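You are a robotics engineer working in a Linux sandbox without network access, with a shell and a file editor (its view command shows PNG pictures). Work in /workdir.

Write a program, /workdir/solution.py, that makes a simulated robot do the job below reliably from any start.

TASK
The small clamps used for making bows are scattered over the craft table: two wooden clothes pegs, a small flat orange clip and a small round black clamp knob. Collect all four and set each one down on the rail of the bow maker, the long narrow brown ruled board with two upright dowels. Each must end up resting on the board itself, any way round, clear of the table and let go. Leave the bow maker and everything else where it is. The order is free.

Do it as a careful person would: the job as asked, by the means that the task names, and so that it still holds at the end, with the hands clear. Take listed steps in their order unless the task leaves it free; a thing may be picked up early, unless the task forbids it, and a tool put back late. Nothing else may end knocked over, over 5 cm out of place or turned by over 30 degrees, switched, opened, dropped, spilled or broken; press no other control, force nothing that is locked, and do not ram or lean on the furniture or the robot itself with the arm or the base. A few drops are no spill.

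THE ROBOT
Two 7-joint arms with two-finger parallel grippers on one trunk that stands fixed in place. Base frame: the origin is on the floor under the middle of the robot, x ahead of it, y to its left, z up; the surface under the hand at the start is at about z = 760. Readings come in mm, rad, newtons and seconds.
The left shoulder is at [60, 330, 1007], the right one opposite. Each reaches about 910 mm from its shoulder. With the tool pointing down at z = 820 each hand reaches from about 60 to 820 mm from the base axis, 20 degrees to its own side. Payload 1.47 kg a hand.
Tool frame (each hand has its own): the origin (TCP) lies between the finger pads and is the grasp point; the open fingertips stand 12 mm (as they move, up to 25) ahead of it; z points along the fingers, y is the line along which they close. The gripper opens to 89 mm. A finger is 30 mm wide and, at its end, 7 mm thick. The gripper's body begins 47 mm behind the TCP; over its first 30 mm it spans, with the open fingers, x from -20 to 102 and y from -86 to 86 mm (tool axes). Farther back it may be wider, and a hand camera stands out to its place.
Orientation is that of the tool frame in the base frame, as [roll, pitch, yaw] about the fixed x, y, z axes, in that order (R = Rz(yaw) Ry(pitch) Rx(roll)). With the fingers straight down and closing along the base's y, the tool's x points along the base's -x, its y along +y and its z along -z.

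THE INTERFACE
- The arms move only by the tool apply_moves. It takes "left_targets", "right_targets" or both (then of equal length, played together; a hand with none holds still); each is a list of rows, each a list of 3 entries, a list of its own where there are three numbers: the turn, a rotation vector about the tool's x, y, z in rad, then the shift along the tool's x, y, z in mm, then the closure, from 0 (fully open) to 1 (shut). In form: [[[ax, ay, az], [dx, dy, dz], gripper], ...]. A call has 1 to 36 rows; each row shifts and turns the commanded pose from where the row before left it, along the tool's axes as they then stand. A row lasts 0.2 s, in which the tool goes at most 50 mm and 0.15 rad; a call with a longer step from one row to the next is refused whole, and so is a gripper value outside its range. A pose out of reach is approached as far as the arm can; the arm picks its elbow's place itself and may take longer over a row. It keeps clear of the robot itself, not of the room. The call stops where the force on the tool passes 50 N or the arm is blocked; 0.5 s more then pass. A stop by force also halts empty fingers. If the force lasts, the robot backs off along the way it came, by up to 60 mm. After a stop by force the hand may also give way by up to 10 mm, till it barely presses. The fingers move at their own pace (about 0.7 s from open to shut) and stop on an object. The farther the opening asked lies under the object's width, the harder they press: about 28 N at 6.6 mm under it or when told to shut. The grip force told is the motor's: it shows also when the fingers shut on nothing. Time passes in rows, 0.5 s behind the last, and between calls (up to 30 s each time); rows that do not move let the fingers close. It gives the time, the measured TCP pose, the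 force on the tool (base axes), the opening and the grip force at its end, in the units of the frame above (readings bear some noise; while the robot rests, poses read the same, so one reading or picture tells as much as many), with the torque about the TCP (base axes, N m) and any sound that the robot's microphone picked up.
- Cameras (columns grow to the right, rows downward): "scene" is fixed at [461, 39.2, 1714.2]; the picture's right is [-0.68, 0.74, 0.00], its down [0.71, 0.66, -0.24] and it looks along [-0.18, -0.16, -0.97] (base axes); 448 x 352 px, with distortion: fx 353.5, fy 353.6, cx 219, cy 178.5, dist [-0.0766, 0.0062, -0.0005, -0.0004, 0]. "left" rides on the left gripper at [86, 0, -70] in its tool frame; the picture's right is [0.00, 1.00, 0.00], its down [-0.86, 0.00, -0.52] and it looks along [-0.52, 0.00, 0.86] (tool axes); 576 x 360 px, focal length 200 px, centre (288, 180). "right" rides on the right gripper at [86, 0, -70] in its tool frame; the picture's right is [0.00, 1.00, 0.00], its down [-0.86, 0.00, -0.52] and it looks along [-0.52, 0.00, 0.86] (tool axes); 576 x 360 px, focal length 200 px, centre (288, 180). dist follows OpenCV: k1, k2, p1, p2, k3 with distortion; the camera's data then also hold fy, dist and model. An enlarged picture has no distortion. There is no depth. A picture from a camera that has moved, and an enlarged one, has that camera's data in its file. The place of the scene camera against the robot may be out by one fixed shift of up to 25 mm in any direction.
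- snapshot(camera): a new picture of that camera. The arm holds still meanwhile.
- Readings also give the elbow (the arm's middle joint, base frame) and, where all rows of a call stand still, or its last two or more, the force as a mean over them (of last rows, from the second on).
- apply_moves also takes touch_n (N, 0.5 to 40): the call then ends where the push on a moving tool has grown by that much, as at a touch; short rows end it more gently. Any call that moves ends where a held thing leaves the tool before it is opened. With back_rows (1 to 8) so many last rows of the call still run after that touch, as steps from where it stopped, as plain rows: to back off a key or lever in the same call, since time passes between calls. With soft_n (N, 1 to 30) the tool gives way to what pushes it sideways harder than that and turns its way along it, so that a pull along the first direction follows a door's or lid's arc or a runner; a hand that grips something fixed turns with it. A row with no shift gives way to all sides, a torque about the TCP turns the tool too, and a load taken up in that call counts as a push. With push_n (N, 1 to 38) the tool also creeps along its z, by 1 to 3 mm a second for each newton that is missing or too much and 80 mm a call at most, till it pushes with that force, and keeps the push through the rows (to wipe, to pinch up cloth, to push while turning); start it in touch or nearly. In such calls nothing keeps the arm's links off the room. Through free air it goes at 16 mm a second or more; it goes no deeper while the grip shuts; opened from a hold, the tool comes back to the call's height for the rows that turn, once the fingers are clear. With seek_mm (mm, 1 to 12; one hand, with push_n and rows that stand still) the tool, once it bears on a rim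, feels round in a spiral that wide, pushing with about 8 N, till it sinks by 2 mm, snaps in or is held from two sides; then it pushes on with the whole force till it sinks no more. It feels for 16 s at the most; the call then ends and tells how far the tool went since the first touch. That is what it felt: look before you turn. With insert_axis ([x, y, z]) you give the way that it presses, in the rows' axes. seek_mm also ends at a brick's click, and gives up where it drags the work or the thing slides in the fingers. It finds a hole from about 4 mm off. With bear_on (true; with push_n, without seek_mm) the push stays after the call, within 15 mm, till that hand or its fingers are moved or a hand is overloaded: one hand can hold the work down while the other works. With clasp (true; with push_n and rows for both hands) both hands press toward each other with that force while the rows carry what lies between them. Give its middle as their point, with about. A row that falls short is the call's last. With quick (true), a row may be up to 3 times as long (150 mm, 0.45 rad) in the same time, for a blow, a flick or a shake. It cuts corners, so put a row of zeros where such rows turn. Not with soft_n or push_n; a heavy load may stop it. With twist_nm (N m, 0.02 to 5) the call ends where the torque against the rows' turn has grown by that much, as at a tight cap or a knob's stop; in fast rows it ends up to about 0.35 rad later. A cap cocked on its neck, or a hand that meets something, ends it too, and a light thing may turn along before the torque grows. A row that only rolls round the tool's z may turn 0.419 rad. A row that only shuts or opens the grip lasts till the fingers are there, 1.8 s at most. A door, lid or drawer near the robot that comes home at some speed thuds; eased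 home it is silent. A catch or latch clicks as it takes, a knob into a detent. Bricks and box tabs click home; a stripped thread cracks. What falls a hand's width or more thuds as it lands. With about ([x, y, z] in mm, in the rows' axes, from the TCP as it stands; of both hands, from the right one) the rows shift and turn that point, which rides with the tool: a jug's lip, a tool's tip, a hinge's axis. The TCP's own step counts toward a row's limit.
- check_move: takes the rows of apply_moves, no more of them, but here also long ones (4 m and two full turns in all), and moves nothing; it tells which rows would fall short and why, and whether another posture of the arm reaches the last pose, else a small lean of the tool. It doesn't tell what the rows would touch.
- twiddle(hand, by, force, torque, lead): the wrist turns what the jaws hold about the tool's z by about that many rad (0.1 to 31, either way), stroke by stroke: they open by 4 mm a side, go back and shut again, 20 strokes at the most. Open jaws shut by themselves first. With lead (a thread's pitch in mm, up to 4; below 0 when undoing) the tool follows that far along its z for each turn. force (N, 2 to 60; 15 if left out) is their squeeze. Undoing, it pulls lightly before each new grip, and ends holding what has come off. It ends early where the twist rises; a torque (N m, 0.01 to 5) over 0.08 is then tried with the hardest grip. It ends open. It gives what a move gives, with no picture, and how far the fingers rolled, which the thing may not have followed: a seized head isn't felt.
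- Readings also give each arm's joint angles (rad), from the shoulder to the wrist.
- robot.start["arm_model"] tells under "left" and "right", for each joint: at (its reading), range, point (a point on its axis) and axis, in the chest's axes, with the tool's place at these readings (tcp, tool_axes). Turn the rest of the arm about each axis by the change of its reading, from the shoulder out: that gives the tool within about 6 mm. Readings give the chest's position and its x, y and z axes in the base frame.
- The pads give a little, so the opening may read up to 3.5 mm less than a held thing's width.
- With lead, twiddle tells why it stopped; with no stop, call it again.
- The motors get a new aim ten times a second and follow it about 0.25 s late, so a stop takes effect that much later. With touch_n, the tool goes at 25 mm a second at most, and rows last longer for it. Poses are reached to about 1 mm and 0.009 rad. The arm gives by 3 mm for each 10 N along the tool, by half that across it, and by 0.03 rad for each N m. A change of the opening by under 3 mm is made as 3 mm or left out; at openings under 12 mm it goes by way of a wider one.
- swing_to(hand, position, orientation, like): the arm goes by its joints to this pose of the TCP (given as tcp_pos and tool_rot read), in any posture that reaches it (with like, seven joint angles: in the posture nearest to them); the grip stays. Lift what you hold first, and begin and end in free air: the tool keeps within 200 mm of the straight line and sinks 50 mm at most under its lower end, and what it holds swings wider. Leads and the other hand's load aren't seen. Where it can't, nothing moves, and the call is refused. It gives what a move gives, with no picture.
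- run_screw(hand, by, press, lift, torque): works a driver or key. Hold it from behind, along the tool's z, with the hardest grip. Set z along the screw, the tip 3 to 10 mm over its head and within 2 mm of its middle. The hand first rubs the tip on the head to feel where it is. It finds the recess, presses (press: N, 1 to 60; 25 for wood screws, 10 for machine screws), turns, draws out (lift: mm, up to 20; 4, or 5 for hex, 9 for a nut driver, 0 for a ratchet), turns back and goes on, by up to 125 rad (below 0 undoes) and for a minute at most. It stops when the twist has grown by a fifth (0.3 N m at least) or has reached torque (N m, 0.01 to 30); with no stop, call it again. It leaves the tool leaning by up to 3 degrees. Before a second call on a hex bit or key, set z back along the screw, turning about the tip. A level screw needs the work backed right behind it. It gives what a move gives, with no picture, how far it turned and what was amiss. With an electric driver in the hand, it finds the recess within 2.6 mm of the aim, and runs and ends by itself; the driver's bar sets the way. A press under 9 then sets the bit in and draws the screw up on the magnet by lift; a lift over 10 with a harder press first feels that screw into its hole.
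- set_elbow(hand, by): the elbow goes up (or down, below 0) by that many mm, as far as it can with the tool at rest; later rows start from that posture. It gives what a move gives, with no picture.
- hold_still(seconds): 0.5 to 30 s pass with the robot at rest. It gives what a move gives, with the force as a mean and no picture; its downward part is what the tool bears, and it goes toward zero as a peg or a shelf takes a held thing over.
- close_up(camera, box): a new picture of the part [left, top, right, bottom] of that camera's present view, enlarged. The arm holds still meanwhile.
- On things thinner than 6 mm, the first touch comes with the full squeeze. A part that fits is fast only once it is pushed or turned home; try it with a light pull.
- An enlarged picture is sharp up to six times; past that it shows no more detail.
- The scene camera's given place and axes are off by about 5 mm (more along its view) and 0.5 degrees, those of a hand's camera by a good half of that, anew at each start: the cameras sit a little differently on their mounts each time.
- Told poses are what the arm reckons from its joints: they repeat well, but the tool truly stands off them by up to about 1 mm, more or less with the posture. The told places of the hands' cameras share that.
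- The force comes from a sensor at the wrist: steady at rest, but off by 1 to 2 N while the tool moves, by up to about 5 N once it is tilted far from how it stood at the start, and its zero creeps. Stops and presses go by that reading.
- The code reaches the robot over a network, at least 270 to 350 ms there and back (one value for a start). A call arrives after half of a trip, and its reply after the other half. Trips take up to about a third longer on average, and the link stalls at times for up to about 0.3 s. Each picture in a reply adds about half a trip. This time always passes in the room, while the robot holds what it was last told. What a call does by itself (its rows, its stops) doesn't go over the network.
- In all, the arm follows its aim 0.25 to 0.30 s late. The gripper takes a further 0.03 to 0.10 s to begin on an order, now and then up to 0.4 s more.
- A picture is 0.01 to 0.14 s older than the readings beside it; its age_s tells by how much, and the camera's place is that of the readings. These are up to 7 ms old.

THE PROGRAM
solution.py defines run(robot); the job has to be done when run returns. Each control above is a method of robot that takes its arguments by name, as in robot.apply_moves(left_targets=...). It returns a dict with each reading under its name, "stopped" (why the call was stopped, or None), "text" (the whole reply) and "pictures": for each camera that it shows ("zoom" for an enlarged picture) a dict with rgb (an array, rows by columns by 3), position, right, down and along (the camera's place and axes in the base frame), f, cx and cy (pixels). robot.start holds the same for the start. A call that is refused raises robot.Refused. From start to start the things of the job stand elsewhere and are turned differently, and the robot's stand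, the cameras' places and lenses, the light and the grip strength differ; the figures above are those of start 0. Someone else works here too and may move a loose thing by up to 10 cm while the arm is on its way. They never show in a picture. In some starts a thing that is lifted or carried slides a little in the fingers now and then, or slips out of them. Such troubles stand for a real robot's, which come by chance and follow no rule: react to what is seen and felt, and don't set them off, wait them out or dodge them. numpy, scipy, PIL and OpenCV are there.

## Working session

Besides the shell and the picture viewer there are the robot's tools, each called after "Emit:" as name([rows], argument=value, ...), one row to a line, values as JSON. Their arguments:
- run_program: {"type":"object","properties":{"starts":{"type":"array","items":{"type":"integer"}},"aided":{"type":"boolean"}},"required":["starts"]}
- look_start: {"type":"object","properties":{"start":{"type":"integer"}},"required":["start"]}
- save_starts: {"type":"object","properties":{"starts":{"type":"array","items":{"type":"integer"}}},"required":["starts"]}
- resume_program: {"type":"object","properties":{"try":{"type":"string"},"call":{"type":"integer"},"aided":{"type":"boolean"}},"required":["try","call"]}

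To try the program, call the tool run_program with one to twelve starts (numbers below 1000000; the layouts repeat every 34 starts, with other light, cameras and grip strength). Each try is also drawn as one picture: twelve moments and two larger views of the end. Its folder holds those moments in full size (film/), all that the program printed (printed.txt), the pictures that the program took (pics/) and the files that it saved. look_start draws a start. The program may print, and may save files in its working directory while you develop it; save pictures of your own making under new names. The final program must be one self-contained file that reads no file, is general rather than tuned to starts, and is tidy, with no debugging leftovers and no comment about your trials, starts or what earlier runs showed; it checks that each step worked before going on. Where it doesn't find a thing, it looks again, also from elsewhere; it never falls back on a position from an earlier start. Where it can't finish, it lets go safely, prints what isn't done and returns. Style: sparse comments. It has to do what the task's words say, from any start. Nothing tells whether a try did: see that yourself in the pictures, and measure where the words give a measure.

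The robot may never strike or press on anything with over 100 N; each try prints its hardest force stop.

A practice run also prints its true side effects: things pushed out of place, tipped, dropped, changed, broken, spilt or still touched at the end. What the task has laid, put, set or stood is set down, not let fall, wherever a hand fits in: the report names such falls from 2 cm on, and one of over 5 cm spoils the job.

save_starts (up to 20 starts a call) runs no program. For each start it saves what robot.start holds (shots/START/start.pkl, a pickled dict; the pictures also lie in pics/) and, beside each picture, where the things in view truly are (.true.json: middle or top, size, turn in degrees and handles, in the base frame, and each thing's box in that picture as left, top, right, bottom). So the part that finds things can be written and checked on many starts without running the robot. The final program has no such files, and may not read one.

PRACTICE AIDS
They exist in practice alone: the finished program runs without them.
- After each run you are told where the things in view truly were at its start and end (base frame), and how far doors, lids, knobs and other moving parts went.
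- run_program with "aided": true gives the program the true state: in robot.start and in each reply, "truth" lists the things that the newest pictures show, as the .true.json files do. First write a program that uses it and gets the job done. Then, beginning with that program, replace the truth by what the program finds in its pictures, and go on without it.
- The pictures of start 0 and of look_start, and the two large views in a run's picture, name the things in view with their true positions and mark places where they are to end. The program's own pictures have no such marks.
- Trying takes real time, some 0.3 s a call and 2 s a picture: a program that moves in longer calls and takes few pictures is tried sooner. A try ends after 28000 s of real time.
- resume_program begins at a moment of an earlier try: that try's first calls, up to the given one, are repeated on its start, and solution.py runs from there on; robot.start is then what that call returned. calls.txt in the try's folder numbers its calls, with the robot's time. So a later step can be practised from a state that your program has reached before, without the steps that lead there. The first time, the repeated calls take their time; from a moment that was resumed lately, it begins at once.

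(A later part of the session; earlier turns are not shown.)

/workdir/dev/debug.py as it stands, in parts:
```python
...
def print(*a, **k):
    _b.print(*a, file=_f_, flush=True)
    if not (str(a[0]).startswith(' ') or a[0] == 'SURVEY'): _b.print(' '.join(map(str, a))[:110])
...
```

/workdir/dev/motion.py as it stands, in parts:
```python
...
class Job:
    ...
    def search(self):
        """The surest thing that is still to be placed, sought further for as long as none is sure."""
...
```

View /workdir/runs/007_start42/film.png

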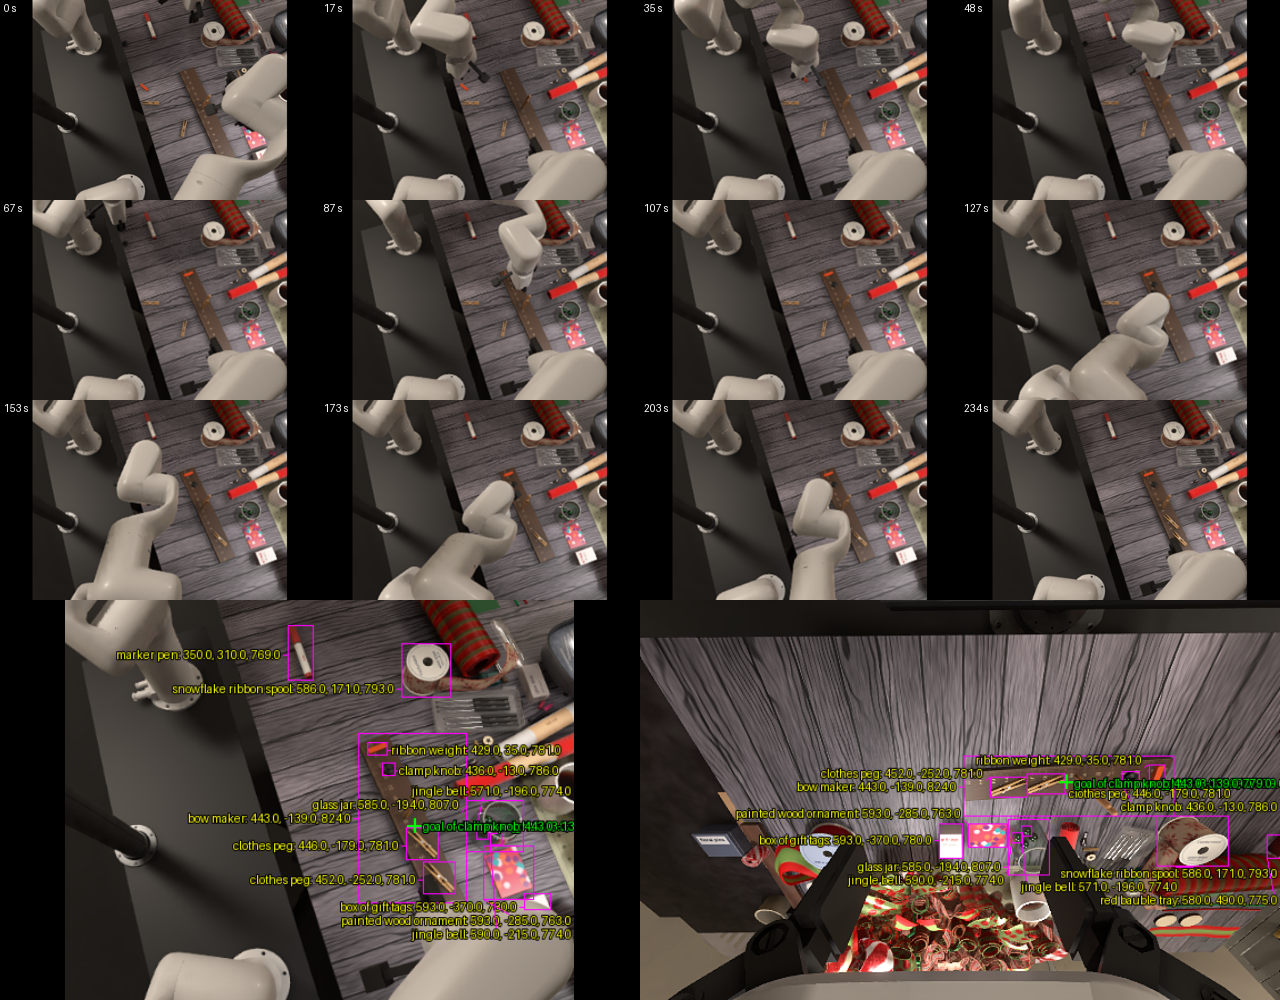

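Emit:
run_program(starts=[45,46,47,48,49,50,51,52,53,54,55,56])

```text
start 45: the program ran to its end; ended at 161 s after 102 calls; force stops 0; side effects: none; picture: runs/008_start45/film.png
truly, at the start (base frame, mm): clothes peg middle [400.0, -166.0, 765.0], turned 112.0 degrees; bow maker middle [500.0, -50.0, 824.0], turned 90.0 degrees; clothes peg middle [303.0, -173.0, 765.0], turned -103.0 degrees; ribbon weight middle [276.0, -53.0, 765.0], turned 89.0 degrees; clamp knob middle [451.0, 333.0, 770.0], turned -84.0 degrees; snowflake ribbon spool middle [636.0, 171.0, 793.0], turned 90.0 degrees; marker pen middle [400.0, 310.0, 769.0], turned 90.0 degrees; wired end of the snowflake spool middle [725.0, 101.0, 830.0], turned to -0.2 degrees (shut 0.0, open 70.0); tool case lid middle [719.0, 53.0, 787.0], turned to -0.0 degrees (shut 0.0, open 110.0); clear tool case middle [715.0, 51.0, 773.0], turned 166.0 degrees; silver light bulb middle [653.0, -49.0, 767.0], turned 178.0 degrees; red mesh roll middle [743.0, 272.0, 801.0], turned 96.0 degrees; embossing stylus middle [717.0, 82.0, 769.0], turned 166.0 degrees; rope offcut middle [688.0, -24.0, 764.0], turned 92.0 degrees; embossing stylus middle [714.0, 71.0, 769.0], turned 166.0 degrees; embossing stylus middle [711.0, 60.0, 769.0], turned 166.0 degrees
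truly, at the end (base frame, mm): clothes peg middle [498.0, 58.0, 781.0], turned 110.0 degrees; bow maker middle [500.0, -50.0, 824.0], turned 90.0 degrees; clothes peg middle [500.0, -165.0, 781.0], turned -70.0 degrees; ribbon weight middle [504.0, -226.0, 781.0], turned 90.0 degrees; clamp knob middle [508.0, 130.0, 786.0], turned -33.0 degrees; marker pen middle [400.0, 310.0, 769.0], turned 90.0 degrees; green bauble middle [609.0, 459.0, 790.0], turned 90.0 degrees
truly, parts that move: wired end of the snowflake spool turns from 0 (shut) to 70 (open) degrees: -0.2 at the start, -0.2 to -0.2 on the way, -0.2 at the end; tool case lid turns from 0 (shut) to 110 (open) degrees: -0 at the start, -0 to -0 on the way, -0 at the end; second back candy striped ribbon tail turns from 0 (shut) to 55 (open) degrees: -0 at the start, -0 to -0 on the way, -0 at the end
All four clamps lie on the rail.

start 46: the program ran to its end; ended at 164 s after 100 calls; force stops 0; side effects: none; picture: runs/008_start46/film.png
truly, at the start (base frame, mm): clothes peg middle [344.0, -261.0, 765.0], turned -11.0 degrees; bow maker middle [459.0, -61.0, 824.0], turned -92.0 degrees; clothes peg middle [355.0, 117.0, 765.0], turned 173.0 degrees; ribbon weight middle [278.0, -43.0, 765.0], turned -56.0 degrees; clamp knob middle [443.0, 262.0, 770.0], turned 7.0 degrees; glass jar middle [635.0, -143.0, 807.0], turned 90.0 degrees; jingle bell middle [621.0, -146.0, 774.0], turned 128.0 degrees; jingle bell middle [641.0, -165.0, 774.0], turned 170.0 degrees; jingle bell middle [640.0, -126.0, 774.0], turned 88.0 degrees; marker pen middle [400.0, 360.0, 769.0], turned 90.0 degrees; painted wood ornament middle [643.0, -235.0, 763.0], turned 90.0 degrees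; jingle bell middle [661.0, -144.0, 774.0], turned -150.0 degrees; box of gift tags middle [643.0, -319.0, 780.0], turned 90.0 degrees; snowflake ribbon spool middle [636.0, 221.0, 793.0], turned 90.0 degrees; silver light bulb middle [653.0, 1.0, 767.0], turned 178.0 degrees; third back dotted ribbon tail middle [738.0, -387.0, 839.0], turned to -0.0 degrees (shut 0.0, open 55.0)
truly, at the end (base frame, mm): clothes peg middle [457.0, -174.0, 781.0], turned 78.0 degrees; bow maker middle [459.0, -61.0, 824.0], turned -92.0 degrees; clothes peg middle [464.0, 41.0, 781.0], turned -112.0 degrees; ribbon weight middle [450.0, -236.0, 781.0], turned -92.0 degrees; clamp knob middle [467.0, 107.0, 786.0], turned 96.0 degrees; marker pen middle [400.0, 360.0, 769.0], turned 90.0 degrees
truly, parts that move: third back dotted ribbon tail turns from 0 (shut) to 55 (open) degrees: -0 at the start, -0 to -0 on the way, -0 at the end; first back candy striped ribbon tail turns from 0 (shut) to 55 (open) degrees: -0 at the start, -0 to -0 on the way, -0 at the end; second back candy striped ribbon tail turns from 0 (shut) to 55 (open) degrees: -0 at the start, -0 to -0 on the way, -0 at the end; wired end of the snowflake spool turns from 0 (shut) to 70 (open) degrees: -0.2 at the start, -0.2 to -0.2 on the way, -0.2 at the end; tool case lid turns from 0 (shut) to 110 (open) degrees: -0 at the start, -0 to -0 on the way, -0 at the end
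All four clamps lie on the rail.

start 47: the program ran to its end; ended at 168 s after 102 calls; force stops 0; side effects: none; picture: runs/008_start47/film.png
truly, at the start (base frame, mm): clothes peg middle [344.0, -316.0, 765.0], turned 117.0 degrees; bow maker middle [504.0, 119.0, 824.0], turned -68.0 degrees; clothes peg middle [358.0, 163.0, 765.0], turned 53.0 degrees; ribbon weight middle [341.0, -35.0, 765.0], turned -82.0 degrees; clamp knob middle [383.0, 393.0, 770.0], turned 112.0 degrees; marker pen middle [450.0, 410.0, 769.0], turned 90.0 degrees; snowflake ribbon spool middle [686.0, 271.0, 793.0], turned 90.0 degrees; wired end of the snowflake spool middle [775.0, 201.0, 830.0], turned to -0.2 degrees (shut 0.0, open 70.0); silver light bulb middle [703.0, 51.0, 767.0], turned 178.0 degrees; tool case lid middle [769.0, 153.0, 787.0], turned to -0.0 degrees (shut 0.0, open 110.0); glass jar middle [685.0, -94.0, 807.0], turned 90.0 degrees
truly, at the end (base frame, mm): clothes peg middle [537.0, 26.0, 781.0], turned -88.0 degrees; bow maker middle [504.0, 119.0, 824.0], turned -68.0 degrees; clothes peg middle [463.0, 212.0, 781.0], turned 93.0 degrees; ribbon weight middle [573.0, -36.0, 781.0], turned -78.0 degrees; clamp knob middle [443.0, 278.0, 786.0], turned 115.0 degrees; marker pen middle [450.0, 410.0, 769.0], turned 90.0 degrees
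truly, parts that move: wired end of the snowflake spool turns from 0 (shut) to 70 (open) degrees: -0.2 at the start, -0.2 to -0.2 on the way, -0.2 at the end; tool case lid turns from 0 (shut) to 110 (open) degrees: -0 at the start, -0 to -0 on the way, -0 at the end; first back candy striped ribbon tail turns from 0 (shut) to 55 (open) degrees: -0 at the start, -0 to -0 on the way, -0 at the end; third back dotted ribbon tail turns from 0 (shut) to 55 (open) degrees: -0 at the start, -0 to -0 on the way, -0 at the end
All four clamps lie on the rail.

start 48: the program ran to its end; ended at 196 s after 111 calls; force stops 0; side effects: none; picture: runs/008_start48/film.png
truly, at the start (base frame, mm): clothes peg middle [531.0, -251.0, 765.0], turned -135.0 degrees; bow maker middle [555.0, 43.0, 824.0], turned -96.0 degrees; clothes peg middle [332.0, -75.0, 765.0], turned 140.0 degrees; ribbon weight middle [323.0, 94.0, 765.0], turned 72.0 degrees; clamp knob middle [373.0, 226.0, 770.0], turned 141.0 degrees; marker pen middle [450.0, 310.0, 769.0], turned 90.0 degrees; snowflake ribbon spool middle [686.0, 171.0, 793.0], turned 90.0 degrees; green bauble middle [659.0, 459.0, 790.0], turned 90.0 degrees; wired end of the snowflake spool middle [775.0, 102.0, 830.0], turned to -0.2 degrees (shut 0.0, open 70.0); glass jar middle [685.0, -193.0, 807.0], turned 90.0 degrees
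truly, at the end (base frame, mm): clothes peg middle [560.0, 93.0, 781.0], turned -76.0 degrees; bow maker middle [555.0, 43.0, 824.0], turned -96.0 degrees; clothes peg middle [545.0, -60.0, 781.0], turned -117.0 degrees; ribbon weight middle [574.0, 216.0, 781.0], turned 84.0 degrees; clamp knob middle [540.0, -133.0, 786.0], turned 164.0 degrees; marker pen middle [450.0, 310.0, 769.0], turned 90.0 degrees
truly, parts that move: wired end of the snowflake spool turns from 0 (shut) to 70 (open) degrees: -0.2 at the start, -0.2 to -0.2 on the way, -0.2 at the end; tool case lid turns from 0 (shut) to 110 (open) degrees: -0 at the start, -0 to -0 on the way, -0 at the end; third back dotted ribbon tail turns from 0 (shut) to 55 (open) degrees: -0 at the start, -0 to -0 on the way, -0 at the end; second back candy striped ribbon tail turns from 0 (shut) to 55 (open) degrees: -0 at the start, -0 to -0 on the way, -0 at the end; jute ruffle turns from 0 (shut) to 35 (open) degrees: -0 at the start, -0 to -0 on the way, -0 at the end
All four clamps lie on the rail.

start 49: the program ran to its end; ended at 179 s after 110 calls; force stops 0; side effects: none; picture: runs/008_start49/film.png
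truly, at the start (base frame, mm): clothes peg middle [378.0, -127.0, 765.0], turned 25.0 degrees; bow maker middle [500.0, 0.0, 824.0], turned 90.0 degrees; clothes peg middle [387.0, 71.0, 765.0], turned -61.0 degrees; ribbon weight middle [287.0, -78.0, 765.0], turned -178.0 degrees; clamp knob middle [503.0, 421.0, 770.0], turned -154.0 degrees; marker pen middle [400.0, 360.0, 769.0], turned 90.0 degrees; glass jar middle [635.0, -143.0, 807.0], turned 90.0 degrees; jingle bell middle [621.0, -146.0, 774.0], turned 128.0 degrees; snowflake ribbon spool middle [636.0, 221.0, 793.0], turned 90.0 degrees; jingle bell middle [640.0, -126.0, 774.0], turned 88.0 degrees; jingle bell middle [641.0, -165.0, 774.0], turned 170.0 degrees; jingle bell middle [661.0, -144.0, 774.0], turned -150.0 degrees; painted wood ornament middle [643.0, -235.0, 763.0], turned 90.0 degrees; silver light bulb middle [653.0, 1.0, 767.0], turned 178.0 degrees; wired end of the snowflake spool middle [725.0, 152.0, 830.0], turned to -0.2 degrees (shut 0.0, open 70.0)
truly, at the end (base frame, mm): clothes peg middle [497.0, -103.0, 781.0], turned -70.0 degrees; bow maker middle [500.0, 0.0, 824.0], turned 90.0 degrees; clothes peg middle [493.0, 100.0, 781.0], turned 110.0 degrees; ribbon weight middle [506.0, -169.0, 781.0], turned -90.0 degrees; clamp knob middle [503.0, 166.0, 786.0], turned -153.0 degrees; marker pen middle [400.0, 360.0, 769.0], turned 90.0 degrees
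truly, parts that move: wired end of the snowflake spool turns from 0 (shut) to 70 (open) degrees: -0.2 at the start, -0.2 to -0.2 on the way, -0.2 at the end; tool case lid turns from 0 (shut) to 110 (open) degrees: -0 at the start, -0 to -0 on the way, -0 at the end
All four clamps lie on the rail.

start 50: the program ran to its end; ended at 169 s after 103 calls; force stops 0; side effects: none; picture: runs/008_start50/film.png
truly, at the start (base frame, mm): clothes peg middle [417.0, -332.0, 765.0], turned 28.0 degrees; bow maker middle [500.0, 50.0, 824.0], turned 90.0 degrees; clothes peg middle [388.0, 63.0, 765.0], turned 52.0 degrees; ribbon weight middle [474.0, -187.0, 765.0], turned -68.0 degrees; clamp knob middle [461.0, 409.0, 770.0], turned -132.0 degrees; snowflake ribbon spool middle [636.0, 271.0, 793.0], turned 90.0 degrees; wired end of the snowflake spool middle [725.0, 202.0, 830.0], turned to -0.2 degrees (shut 0.0, open 70.0); glass jar middle [635.0, -93.0, 807.0], turned 90.0 degrees; silver light bulb middle [653.0, 51.0, 767.0], turned 178.0 degrees; marker pen middle [400.0, 410.0, 769.0], turned 90.0 degrees; jingle bell middle [621.0, -96.0, 774.0], turned 128.0 degrees; tool case lid middle [719.0, 153.0, 787.0], turned to -0.0 degrees (shut 0.0, open 110.0); rope offcut middle [688.0, 77.0, 764.0], turned 92.0 degrees; jingle bell middle [641.0, -115.0, 774.0], turned 170.0 degrees; jingle bell middle [640.0, -76.0, 774.0], turned 88.0 degrees; clear tool case middle [715.0, 152.0, 773.0], turned 166.0 degrees
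truly, at the end (base frame, mm): clothes peg middle [498.0, 158.0, 781.0], turned 111.0 degrees; bow maker middle [500.0, 50.0, 824.0], turned 90.0 degrees; clothes peg middle [499.0, -63.0, 781.0], turned 71.0 degrees; ribbon weight middle [499.0, -130.0, 781.0], turned -89.0 degrees; clamp knob middle [504.0, 225.0, 786.0], turned -132.0 degrees; marker pen middle [400.0, 410.0, 769.0], turned 90.0 degrees; snowflake ribbon spool middle [636.0, 271.0, 793.0], turned 90.0 degrees
truly, parts that move: wired end of the snowflake spool turns from 0 (shut) to 70 (open) degrees: -0.2 at the start, -0.2 to -0.2 on the way, -0.2 at the end; tool case lid turns from 0 (shut) to 110 (open) degrees: -0 at the start, -0 to -0 on the way, -0 at the end; third back dotted ribbon tail turns from 0 (shut) to 55 (open) degrees: -0 at the start, -0 to -0 on the way, -0 at the end; second back candy striped ribbon tail turns from 0 (shut) to 55 (open) degrees: -0 at the start, -0 to -0 on the way, -0 at the end; first back candy striped ribbon tail turns from 0 (shut) to 55 (open) degrees: -0 at the start, -0 to -0 on the way, -0 at the end; jute ruffle turns from 0 (shut) to 35 (open) degrees: -0 at the start, -0 to -0 on the way, -0 at the end; second back dotted ribbon tail turns from 0 (shut) to 55 (open) degrees: -0 at the start, -0 to -0 on the way, -0 at the end
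All four clamps lie on the rail.

start 51: the program ran to its end; ended at 178 s after 102 calls; force stops 0; side effects: none; picture: runs/008_start51/film.png
truly, at the start (base frame, mm): clothes peg middle [402.0, -113.0, 765.0], turned 126.0 degrees; bow maker middle [517.0, -84.0, 824.0], turned 84.0 degrees; clothes peg middle [345.0, 269.0, 765.0], turned -78.0 degrees; ribbon weight middle [461.0, 156.0, 765.0], turned -125.0 degrees; clamp knob middle [297.0, 201.0, 770.0], turned 115.0 degrees; snowflake ribbon spool middle [636.0, 271.0, 793.0], turned 90.0 degrees; marker pen middle [400.0, 410.0, 769.0], turned 90.0 degrees; wired end of the snowflake spool middle [725.0, 202.0, 830.0], turned to -0.2 degrees (shut 0.0, open 70.0); red mesh roll middle [743.0, 372.0, 801.0], turned 96.0 degrees; green bauble middle [609.0, 559.0, 790.0], turned 90.0 degrees; grey bauble middle [669.0, 559.0, 790.0], turned 90.0 degrees; glass jar middle [635.0, -93.0, 807.0], turned 90.0 degrees; red bauble middle [609.0, 619.0, 790.0], turned 90.0 degrees; jingle bell middle [621.0, -96.0, 774.0], turned 128.0 degrees; red bauble tray middle [630.0, 590.0, 775.0], turned 90.0 degrees; tool case lid middle [719.0, 153.0, 787.0], turned to -0.0 degrees (shut 0.0, open 110.0)
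truly, at the end (base frame, mm): clothes peg middle [502.0, -201.0, 781.0], turned 104.0 degrees; bow maker middle [517.0, -84.0, 824.0], turned 84.0 degrees; clothes peg middle [522.0, 14.0, 781.0], turned 104.0 degrees; ribbon weight middle [502.0, -259.0, 781.0], turned -96.0 degrees; clamp knob middle [534.0, 80.0, 786.0], turned 161.0 degrees; marker pen middle [400.0, 410.0, 769.0], turned 90.0 degrees; snowflake ribbon spool middle [636.0, 271.0, 793.0], turned 90.0 degrees
truly, parts that move: wired end of the snowflake spool turns from 0 (shut) to 70 (open) degrees: -0.2 at the start, -0.2 to -0.2 on the way, -0.2 at the end; tool case lid turns from 0 (shut) to 110 (open) degrees: -0 at the start, -0 to -0 on the way, -0 at the end; first back candy striped ribbon tail turns from 0 (shut) to 55 (open) degrees: -0 at the start, -0 to -0 on the way, -0 at the end; third back dotted ribbon tail turns from 0 (shut) to 55 (open) degrees: -0 at the start, -0 to -0 on the way, -0 at the end; second back candy striped ribbon tail turns from 0 (shut) to 55 (open) degrees: -0 at the start, -0 to -0 on the way, -0 at the end; second back dotted ribbon tail turns from 0 (shut) to 55 (open) degrees: -0 at the start, -0 to -0 on the way, -0 at the end; jute ruffle turns from 0 (shut) to 35 (open) degrees: -0 at the start, -0 to -0 on the way, -0 at the end
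All four clamps lie on the rail.

start 52: the program ran to its end; ended at 170 s after 109 calls; force stops 0; side effects: none; picture: runs/008_start52/film.png
truly, at the start (base frame, mm): clothes peg middle [327.0, -182.0, 765.0], turned -50.0 degrees; bow maker middle [550.0, 0.0, 824.0], turned 90.0 degrees; clothes peg middle [379.0, 144.0, 765.0], turned -167.0 degrees; ribbon weight middle [415.0, -229.0, 765.0], turned -170.0 degrees; clamp knob middle [517.0, 372.0, 770.0], turned -128.0 degrees; marker pen middle [450.0, 360.0, 769.0], turned 90.0 degrees; snowflake ribbon spool middle [686.0, 221.0, 793.0], turned 90.0 degrees; wired end of the snowflake spool middle [775.0, 152.0, 830.0], turned to -0.2 degrees (shut 0.0, open 70.0); silver light bulb middle [703.0, 1.0, 767.0], turned 178.0 degrees; tool case lid middle [769.0, 103.0, 787.0], turned to -0.0 degrees (shut 0.0, open 110.0); rope offcut middle [738.0, 27.0, 764.0], turned 92.0 degrees; clear tool case middle [765.0, 102.0, 773.0], turned 166.0 degrees; glass jar middle [685.0, -143.0, 807.0], turned 90.0 degrees
truly, at the end (base frame, mm): clothes peg middle [549.0, -108.0, 781.0], turned -70.0 degrees; bow maker middle [550.0, 0.0, 824.0], turned 90.0 degrees; clothes peg middle [550.0, 113.0, 781.0], turned -119.0 degrees; ribbon weight middle [551.0, -178.0, 781.0], turned -110.0 degrees; clamp knob middle [550.0, 175.0, 786.0], turned -122.0 degrees; marker pen middle [450.0, 360.0, 769.0], turned 90.0 degrees
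truly, parts that move: wired end of the snowflake spool turns from 0 (shut) to 70 (open) degrees: -0.2 at the start, -0.2 to -0.2 on the way, -0.2 at the end; tool case lid turns from 0 (shut) to 110 (open) degrees: -0 at the start, -0 to -0 on the way, -0 at the end; third back dotted ribbon tail turns from 0 (shut) to 55 (open) degrees: -0 at the start, -0 to -0 on the way, -0 at the end; first back candy striped ribbon tail turns from 0 (shut) to 55 (open) degrees: -0 at the start, -0 to -0 on the way, -0 at the end; second back candy striped ribbon tail turns from 0 (shut) to 55 (open) degrees: -0 at the start, -0 to -0 on the way, -0 at the end
All four clamps lie on the rail.

start 53: the program ran to its end; ended at 202 s after 111 calls; force stops 0; side effects: none; picture: runs/008_start53/film.png
truly, at the start (base frame, mm): clothes peg middle [346.0, -392.0, 765.0], turned 147.0 degrees; bow maker middle [556.0, -120.0, 824.0], turned -84.0 degrees; clothes peg middle [439.0, 196.0, 765.0], turned 89.0 degrees; ribbon weight middle [324.0, -188.0, 765.0], turned 18.0 degrees; clamp knob middle [389.0, 366.0, 770.0], turned 110.0 degrees; glass jar middle [685.0, -143.0, 807.0], turned 90.0 degrees; jingle bell middle [671.0, -146.0, 774.0], turned 128.0 degrees; marker pen middle [450.0, 360.0, 769.0], turned 90.0 degrees; box of gift tags middle [693.0, -319.0, 780.0], turned 90.0 degrees; jingle bell middle [691.0, -165.0, 774.0], turned 170.0 degrees; painted wood ornament middle [693.0, -235.0, 763.0], turned 90.0 degrees; jingle bell middle [690.0, -126.0, 774.0], turned 88.0 degrees; jingle bell middle [711.0, -144.0, 774.0], turned -150.0 degrees
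truly, at the end (base frame, mm): clothes peg middle [570.0, -233.0, 781.0], turned -104.0 degrees; bow maker middle [556.0, -120.0, 824.0], turned -84.0 degrees; clothes peg middle [540.0, -23.0, 781.0], turned 76.0 degrees; ribbon weight middle [572.0, -298.0, 781.0], turned 96.0 degrees; clamp knob middle [540.0, 56.0, 786.0], turned 105.0 degrees; marker pen middle [450.0, 360.0, 769.0], turned 90.0 degrees
truly, parts that move: wired end of the snowflake spool turns from 0 (shut) to 70 (open) degrees: -0.2 at the start, -0.2 to -0.2 on the way, -0.2 at the end; tool case lid turns from 0 (shut) to 110 (open) degrees: -0 at the start, -0 to -0 on the way, -0 at the end; first back candy striped ribbon tail turns from 0 (shut) to 55 (open) degrees: -0 at the start, -0 to -0 on the way, -0 at the end; third back dotted ribbon tail turns from 0 (shut) to 55 (open) degrees: -0 at the start, -0 to -0 on the way, -0 at the end; second back candy striped ribbon tail turns from 0 (shut) to 55 (open) degrees: -0 at the start, -0 to -0 on the way, -0 at the end; jute ruffle turns from 0 (shut) to 35 (open) degrees: -0 at the start, -0 to -0 on the way, -0 at the end
All four clamps lie on the rail.

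start 54: the program ran to its end; ended at 179 s after 106 calls; force stops 0; side effects: none; picture: runs/008_start54/film.png
truly, at the start (base frame, mm): clothes peg middle [320.0, -424.0, 765.0], turned -135.0 degrees; bow maker middle [490.0, 103.0, 824.0], turned 98.0 degrees; clothes peg middle [357.0, 139.0, 765.0], turned -156.0 degrees; ribbon weight middle [306.0, -142.0, 765.0], turned 3.0 degrees; clamp knob middle [310.0, 398.0, 770.0], turned 101.0 degrees; glass jar middle [635.0, -143.0, 807.0], turned 90.0 degrees; jingle bell middle [621.0, -146.0, 774.0], turned 128.0 degrees; jingle bell middle [641.0, -165.0, 774.0], turned 170.0 degrees; jingle bell middle [640.0, -126.0, 774.0], turned 88.0 degrees; jingle bell middle [661.0, -144.0, 774.0], turned -150.0 degrees; painted wood ornament middle [643.0, -235.0, 763.0], turned 90.0 degrees; box of gift tags middle [643.0, -319.0, 780.0], turned 90.0 degrees; silver light bulb middle [653.0, 1.0, 767.0], turned 178.0 degrees; marker pen middle [400.0, 360.0, 769.0], turned 90.0 degrees; rope offcut middle [688.0, 27.0, 764.0], turned 92.0 degrees; third back dotted ribbon tail middle [738.0, -387.0, 839.0], turned to -0.0 degrees (shut 0.0, open 55.0)
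truly, at the end (base frame, mm): clothes peg middle [501.0, -7.0, 781.0], turned -62.0 degrees; bow maker middle [490.0, 103.0, 824.0], turned 98.0 degrees; clothes peg middle [474.0, 212.0, 781.0], turned 118.0 degrees; ribbon weight middle [514.0, -69.0, 781.0], turned 99.0 degrees; clamp knob middle [465.0, 276.0, 786.0], turned 99.0 degrees; marker pen middle [400.0, 360.0, 769.0], turned 90.0 degrees
truly, parts that move: third back dotted ribbon tail turns from 0 (shut) to 55 (open) degrees: -0 at the start, -0 to -0 on the way, -0 at the end; tool case lid turns from 0 (shut) to 110 (open) degrees: -0 at the start, -0 to -0 on the way, -0 at the end; wired end of the snowflake spool turns from 0 (shut) to 70 (open) degrees: -0.2 at the start, -0.2 to -0.2 on the way, -0.2 at the end; first back candy striped ribbon tail turns from 0 (shut) to 55 (open) degrees: -0 at the start, -0 to -0 on the way, -0 at the end; second back dotted ribbon tail turns from 0 (shut) to 55 (open) degrees: -0 at the start, -0 to -0 on the way, -0 at the end; second back candy striped ribbon tail turns from 0 (shut) to 55 (open) degrees: -0 at the start, -0 to -0 on the way, -0 at the end
All four clamps lie on the rail.

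start 55: the program ran to its end; ended at 180 s after 104 calls; force stops 0; side effects: none; picture: runs/008_start55/film.png
truly, at the start (base frame, mm): clothes peg middle [501.0, -221.0, 765.0], turned 50.0 degrees; bow maker middle [482.0, 54.0, 824.0], turned 99.0 degrees; clothes peg middle [350.0, 57.0, 765.0], turned -147.0 degrees; ribbon weight middle [311.0, -279.0, 765.0], turned -47.0 degrees; clamp knob middle [336.0, 282.0, 770.0], turned 100.0 degrees; glass jar middle [635.0, -143.0, 807.0], turned 90.0 degrees; jingle bell middle [621.0, -146.0, 774.0], turned 128.0 degrees; jingle bell middle [641.0, -165.0, 774.0], turned 170.0 degrees; jingle bell middle [640.0, -126.0, 774.0], turned 88.0 degrees; jingle bell middle [661.0, -144.0, 774.0], turned -150.0 degrees; painted wood ornament middle [643.0, -235.0, 763.0], turned 90.0 degrees; box of gift tags middle [643.0, -319.0, 780.0], turned 90.0 degrees; silver light bulb middle [653.0, 1.0, 767.0], turned 178.0 degrees; rope offcut middle [688.0, 27.0, 764.0], turned 92.0 degrees; third back dotted ribbon tail middle [738.0, -387.0, 839.0], turned to -0.0 degrees (shut 0.0, open 55.0); red felt roll middle [756.0, -39.0, 780.0], turned -176.0 degrees
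truly, at the end (base frame, mm): clothes peg middle [498.0, -47.0, 781.0], turned 119.0 degrees; bow maker middle [482.0, 54.0, 824.0], turned 99.0 degrees; clothes peg middle [464.0, 161.0, 781.0], turned 119.0 degrees; ribbon weight middle [510.0, -117.0, 781.0], turned 79.0 degrees; clamp knob middle [458.0, 227.0, 786.0], turned 99.0 degrees; marker pen middle [400.0, 360.0, 769.0], turned 90.0 degrees
truly, parts that move: third back dotted ribbon tail turns from 0 (shut) to 55 (open) degrees: -0 at the start, -0 to -0 on the way, -0 at the end; first back candy striped ribbon tail turns from 0 (shut) to 55 (open) degrees: -0 at the start, -0 to -0 on the way, -0 at the end; second back candy striped ribbon tail turns from 0 (shut) to 55 (open) degrees: -0 at the start, -0 to -0 on the way, -0 at the end; wired end of the snowflake spool turns from 0 (shut) to 70 (open) degrees: -0.2 at the start, -0.2 to -0.2 on the way, -0.2 at the end; tool case lid turns from 0 (shut) to 110 (open) degrees: -0 at the start, -0 to -0 on the way, -0 at the end; jute ruffle turns from 0 (shut) to 35 (open) degrees: -0 at the start, -0 to -0 on the way, -0 at the end
All four clamps lie on the rail.

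start 56: the program ran to its end; ended at 178 s after 106 calls; force stops 0; side effects: none; picture: runs/008_start56/film.png
truly, at the start (base frame, mm): clothes peg middle [320.0, -172.0, 765.0], turned -94.0 degrees; bow maker middle [420.0, -54.0, 824.0], turned -95.0 degrees; clothes peg middle [269.0, -154.0, 765.0], turned -137.0 degrees; ribbon weight middle [260.0, 24.0, 765.0], turned -76.0 degrees; clamp knob middle [255.0, 339.0, 770.0], turned 124.0 degrees; glass jar middle [585.0, -143.0, 807.0], turned 90.0 degrees; jingle bell middle [571.0, -146.0, 774.0], turned 128.0 degrees; jingle bell middle [591.0, -165.0, 774.0], turned 170.0 degrees; jingle bell middle [590.0, -126.0, 774.0], turned 88.0 degrees; painted wood ornament middle [593.0, -235.0, 763.0], turned 90.0 degrees; box of gift tags middle [593.0, -319.0, 780.0], turned 90.0 degrees; jingle bell middle [611.0, -144.0, 774.0], turned -150.0 degrees; snowflake ribbon spool middle [586.0, 221.0, 793.0], turned 90.0 degrees; third back dotted ribbon tail middle [688.0, -387.0, 839.0], turned to -0.0 degrees (shut 0.0, open 55.0); marker pen middle [350.0, 360.0, 769.0], turned 90.0 degrees; second back candy striped ribbon tail middle [700.0, -366.0, 829.0], turned to -0.0 degrees (shut 0.0, open 55.0)
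truly, at the end (base frame, mm): clothes peg middle [409.0, -163.0, 781.0], turned 65.0 degrees; bow maker middle [420.0, -54.0, 824.0], turned -95.0 degrees; clothes peg middle [425.0, 58.0, 781.0], turned -75.0 degrees; ribbon weight middle [402.0, -233.0, 781.0], turned -95.0 degrees; clamp knob middle [438.0, 118.0, 786.0], turned 118.0 degrees; marker pen middle [350.0, 360.0, 769.0], turned 90.0 degrees; box of gift tags middle [593.0, -319.0, 780.0], turned 90.0 degrees; green bauble middle [559.0, 509.0, 790.0], turned 90.0 degrees; snowflake ribbon spool middle [586.0, 221.0, 793.0], turned 90.0 degrees; painted wood ornament middle [593.0, -235.0, 763.0], turned 90.0 degrees; third back dotted ribbon tail middle [688.0, -387.0, 839.0], turned to -0.0 degrees (shut 0.0, open 55.0); red bauble middle [559.0, 569.0, 790.0], turned 90.0 degrees; first back candy striped ribbon tail middle [671.0, -418.0, 822.0], turned to -0.0 degrees (shut 0.0, open 55.0); glass jar middle [585.0, -143.0, 807.0], turned 90.0 degrees
truly, parts that move: third back dotted ribbon tail turns from 0 (shut) to 55 (open) degrees: -0 at the start, -0 to -0 on the way, -0 at the end; second back candy striped ribbon tail turns from 0 (shut) to 55 (open) degrees: -0 at the start, -0 to -0 on the way, -0 at the end; jute ruffle turns from 0 (shut) to 35 (open) degrees: -0 at the start, -0 to -0 on the way, -0 at the end; first back candy striped ribbon tail turns from 0 (shut) to 55 (open) degrees: -0 at the start, -0 to -0 on the way, -0 at the end; tool case lid turns from 0 (shut) to 110 (open) degrees: -0 at the start, -0 to -0 on the way, -0 at the end; wired end of the snowflake spool turns from 0 (shut) to 70 (open) degrees: -0.2 at the start, -0.2 to -0.2 on the way, -0.2 at the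 end
All four clamps lie on the rail.
```

```bash
cd /workdir; ls runs | tail -13 | tr '\n' ' '; echo; python3 - <<'E'
import re,glob,collections
import numpy as np
S=collections.defaultdict(list); cost=[]; F=[]; offs=[]; high=0; tot=0; rails=[]; gaps=[]
for p in sorted(glob.glob('runs/00[78]*')):
    L=open(p+'/trace.txt').read().splitlines(); prev=None
    for l in L:
        m=re.match(r' sight (\w+)\[.*L(\d+) s([\d.]+) (\S+)',l)
        if m:
            S[m[1],m[2]].append(float(m[3]))
            if m[4]=='None' or float(m[4])>25: offs.append((p[-2:],m[1],m[2],m[4]))
        m=re.search(r'cost ([\d.]+)',l)
        if m: cost.append((float(m[1]),p[-2:],l[-22:]))
        m=re.search(r'n=(\d+) \[(.*?), (.*?), (.*?)\].*gap=([\d.]+) F=(\d+)',l)
        if m:
            F.append((int(m[6]),p[-2:]))
            if 4<float(m[5])<25 and float(m[4])>845: high+=1; gaps.append((p[-2:],round(float(m[4])-785)))
        if 'check:' in l: print(p[-2:],l[:150])
        m=re.match(r' rail \[(.*)\]',l)
        if m: rails.append([float(x) for x in m[1].split()])
for k,v in sorted(S.items()): print(k,len(v),np.percentile(v,[0,10,50]).round(1))
print('offs',offs); print('cost',sorted(cost)[::-1][:5]); print('F',sorted(F)[::-1][:6]); print('high carries',sorted(set(gaps)))
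print('rail corr',np.abs(rails).max(0),np.percentile(np.abs(rails),90,axis=0))
E
```

```text
007_start44 008_start45 008_start46 008_start47 008_start48 008_start49 008_start50 008_start51 008_start52 008_start53 008_start54 008_start55 008_start56 
('clip', '0') 46 [2.6 3.3 4.3]
('clip', '16') 22 [1.  1.3 3. ]
('knob', '0') 48 [1.6 2.3 2.9]
('knob', '16') 20 [2.1 2.7 3.1]
('peg', '0') 84 [1.8 2.4 2.8]
('peg', '16') 40 [1.4 1.5 1.8]
offs [('36', 'knob', '0', 'None'), ('38', 'clip', '0', '85.6'), ('42', 'clip', '0', '95.3'), ('44', 'knob', '0', 'None'), ('48', 'knob', '0', '83.4'), ('49', 'clip', '0', '55.4'), ('52', 'knob', '0', '56.1'), ('53', 'clip', '16', 'None')]
cost [(10.1, '48', 'st 10.1 uv [-48.   0.]'), (10.1, '42', 'st 10.1 uv [-36.  -0.]'), (10.1, '42', 'st 10.1 uv [-36.   0.]'), (9.4, '50', 't 9.4 uv [-238.   19.]'), (9.4, '38', 'ost 9.4 uv [-36.  -0.]')]
F [(2, '56'), (2, '51'), (2, '46'), (2, '45'), (2, '43'), (2, '37')]
high carries [('37', 75), ('37', 110), ('38', 74), ('38', 75), ('41', 74), ('41', 75), ('42', 74), ('42', 75), ('42', 76), ('44', 155), ('50', 155), ('54', 155)]
rail corr [ 7.76  11.     0.045] [4.716  7.192  0.0238]
```

```bash
cd /workdir && sed -n '1,30p;95,165p' dev/sol.py; awk 'length>120' dev/sol.py; python3 -m pyflakes dev/sol.py 2>&1 | head
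```

```text
"""Set the two pegs, the orange clip and the black knob down on the bow maker's rail."""
from contextlib import suppress
from dataclasses import dataclass
from itertools import islice

import cv2
import numpy as np
from scipy.spatial.transform import Rotation

TABLE = 760.0
SIZE = {"rail": (400, 66, 16), "peg": (72, 13, 10), "clip": (40, 12, 10), "knob": (24, 24, 10)}
WANTED = {"peg": 2, "clip": 1, "knob": 1}
RAIL_TOP = SIZE["rail"][2]
DOWELS = np.array([[22.5, 10.0], [35.5, -5.5]])
DOWEL_RADIUS, DOWEL_TOP = 5.0, 128.0
AREA = (170.0, 690.0, -640.0, 640.0)
CONTRAST = {"rail": 0.35, "peg": 0.12, "clip": 0.15, "knob": 0.14}

FULL_GAP = 88.8
TIP = 25.0
TRAVEL, HOVER, CARRY = 155.0, 45.0, 47.0
HOME = (330.0, 350.0, 320.0)
LOOKOUTS = [(330, 380, 200), (500, 330, 200), (500, 10, 200), (330, 10, 200), (330, -380, 200), (500, -330, 200)]
SLOT = {"peg": 110.0, "clip": 174.0, "knob": 174.0}
SURE, CRAMPED, ROUNDS = 1.5, 22.0, 24


# ---------------------------------------------------------------- geometry

def wrap(angle, period=2 * np.pi):

def dowel_solids(rail, grow=0.0):
    rings = [foot + circle(DOWEL_RADIUS + grow, 8) for foot in to_base(rail, DOWELS)]
    return [np.vstack([with_height(r, RAIL_TOP), with_height(r, DOWEL_TOP + grow)]) for r in rings]


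def link_span(gap):
    return 53.5 + 0.4 * gap


# ---------------------------------------------------------------- vision

def blur(image, sigma):
    return cv2.GaussianBlur(image, (0, 0), sigma)


class View:
    """A hand camera's picture in log colours relative to the table. Heights count from the table."""

    def __init__(self, picture, tcp, axes, gap, held=None):
        self.eye = np.asarray(picture["position"], float) - [0, 0, TABLE]
        lens = np.array([[picture["f"], 0, picture["cx"]], [0, picture["f"], picture["cy"]], [0, 0, 1]])
        self.matrix = lens @ np.array([picture["right"], picture["down"], picture["along"]])
        log = np.log(blur(picture["rgb"].astype(np.float32), 0.6) + 4)
        self.shape = log.shape[:2]
        self.hidden = self.cover(self.hand_solids(tcp - [0, 0, TABLE], axes, gap, held))
        colour = np.dstack([log[..., 0] - log[..., 1], log[..., 1] - log[..., 2], log.mean(2)])
        rays = with_height(lattice(*map(np.arange, self.shape))[:, ::-1], 1.0) @ np.linalg.inv(self.matrix).T
        ground = self.eye[:2] - rays[:, :2] * (self.eye[2] / np.minimum(rays[:, 2:], -1e-3))
        ground = ground.reshape(*self.shape, 2)
        local, overall = self.table_colour(colour, ground)
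        self.red, self.yellow, self.light = cv2.split(colour - local)
        # Glare washes colours out, the more the brighter it is.
        self.glare = np.exp(1.5 * np.clip(blur(colour[..., 2], 1) - overall[2], 0, 0.5), dtype=np.float32)
        dark = (self.light < -1.1).astype(np.uint8)
        self.void = cv2.morphologyEx(dark, cv2.MORPH_OPEN, np.ones((3, 3), np.uint8)) > 0
        self.edge = self.near_edge()
        self.beyond = ground[..., 0] < self.edge
        self.light[self.beyond] = 0
        tinted = np.hypot(blur(self.red, 1), blur(self.yellow, 1)) > 0.075
        self.foreign = ((tinted & ~self.void) | (blur(self.light, 1) > 0.55)) & ~self.beyond

    @staticmethod
    def hand_solids(tcp, axes, gap, held):
        tip = TIP - 13 * (gap / FULL_GAP) ** 3
        boxes = [((-28, 28), (-56, 56), (-70, -44))]
        for side in (-1, 1):
            inner = side * (gap / 2 - 4)
            boxes.append(((-19, 19), (inner, side * (gap / 2 + 17)), (-30, tip + 3)))
            boxes.append(((-19, 19), (inner, side * link_span(gap)), (-60, tip - 42)))
        if held:
            reach = SIZE[held][0] / 2 + 14
            boxes.append(((-reach, reach), (-gap / 2 - 5, gap / 2 + 5), (0, tip + 6)))
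        return [tcp + lattice(*box) @ axes.T for box in boxes]

    def table_colour(self, colour, ground):
        """The commonest hue in the work area, followed as the light changes over the picture."""
        usable = ((ground > AREA[::2]) & (ground < AREA[1::2])).all(2) & ~self.hidden
        usable &= colour[..., 2] > np.percentile(colour[..., 2][~self.hidden], 90) - 1.1
        hue = blur(colour[..., :2], 1.5)
        counts, reds, yellows = np.histogram2d(*hue[usable].T, bins=100, range=[[-0.5, 0.5]] * 2)
        i, j = np.unravel_index(blur(counts, 1.5).argmax(), counts.shape)
        mode = np.array([reds[i], yellows[j]]) + 0.005
        table = usable & (np.linalg.norm(hue - mode, axis=2) < 0.05)
        overall = np.median(colour[table], 0) if table.any() else np.append(mode, np.median(colour[..., 2]))
        weight = table.astype(np.float32)[..., None]
        local = (blur(colour * weight, 22) + 0.02 * overall) / (blur(weight, 22)[..., None] + 0.02)
        return local.astype(np.float32), overall

    def near_edge(self):
        """The x at which the dark gap before the robot gives way to the table, if that is in sight."""
python3.13: No module named pyflakes
```

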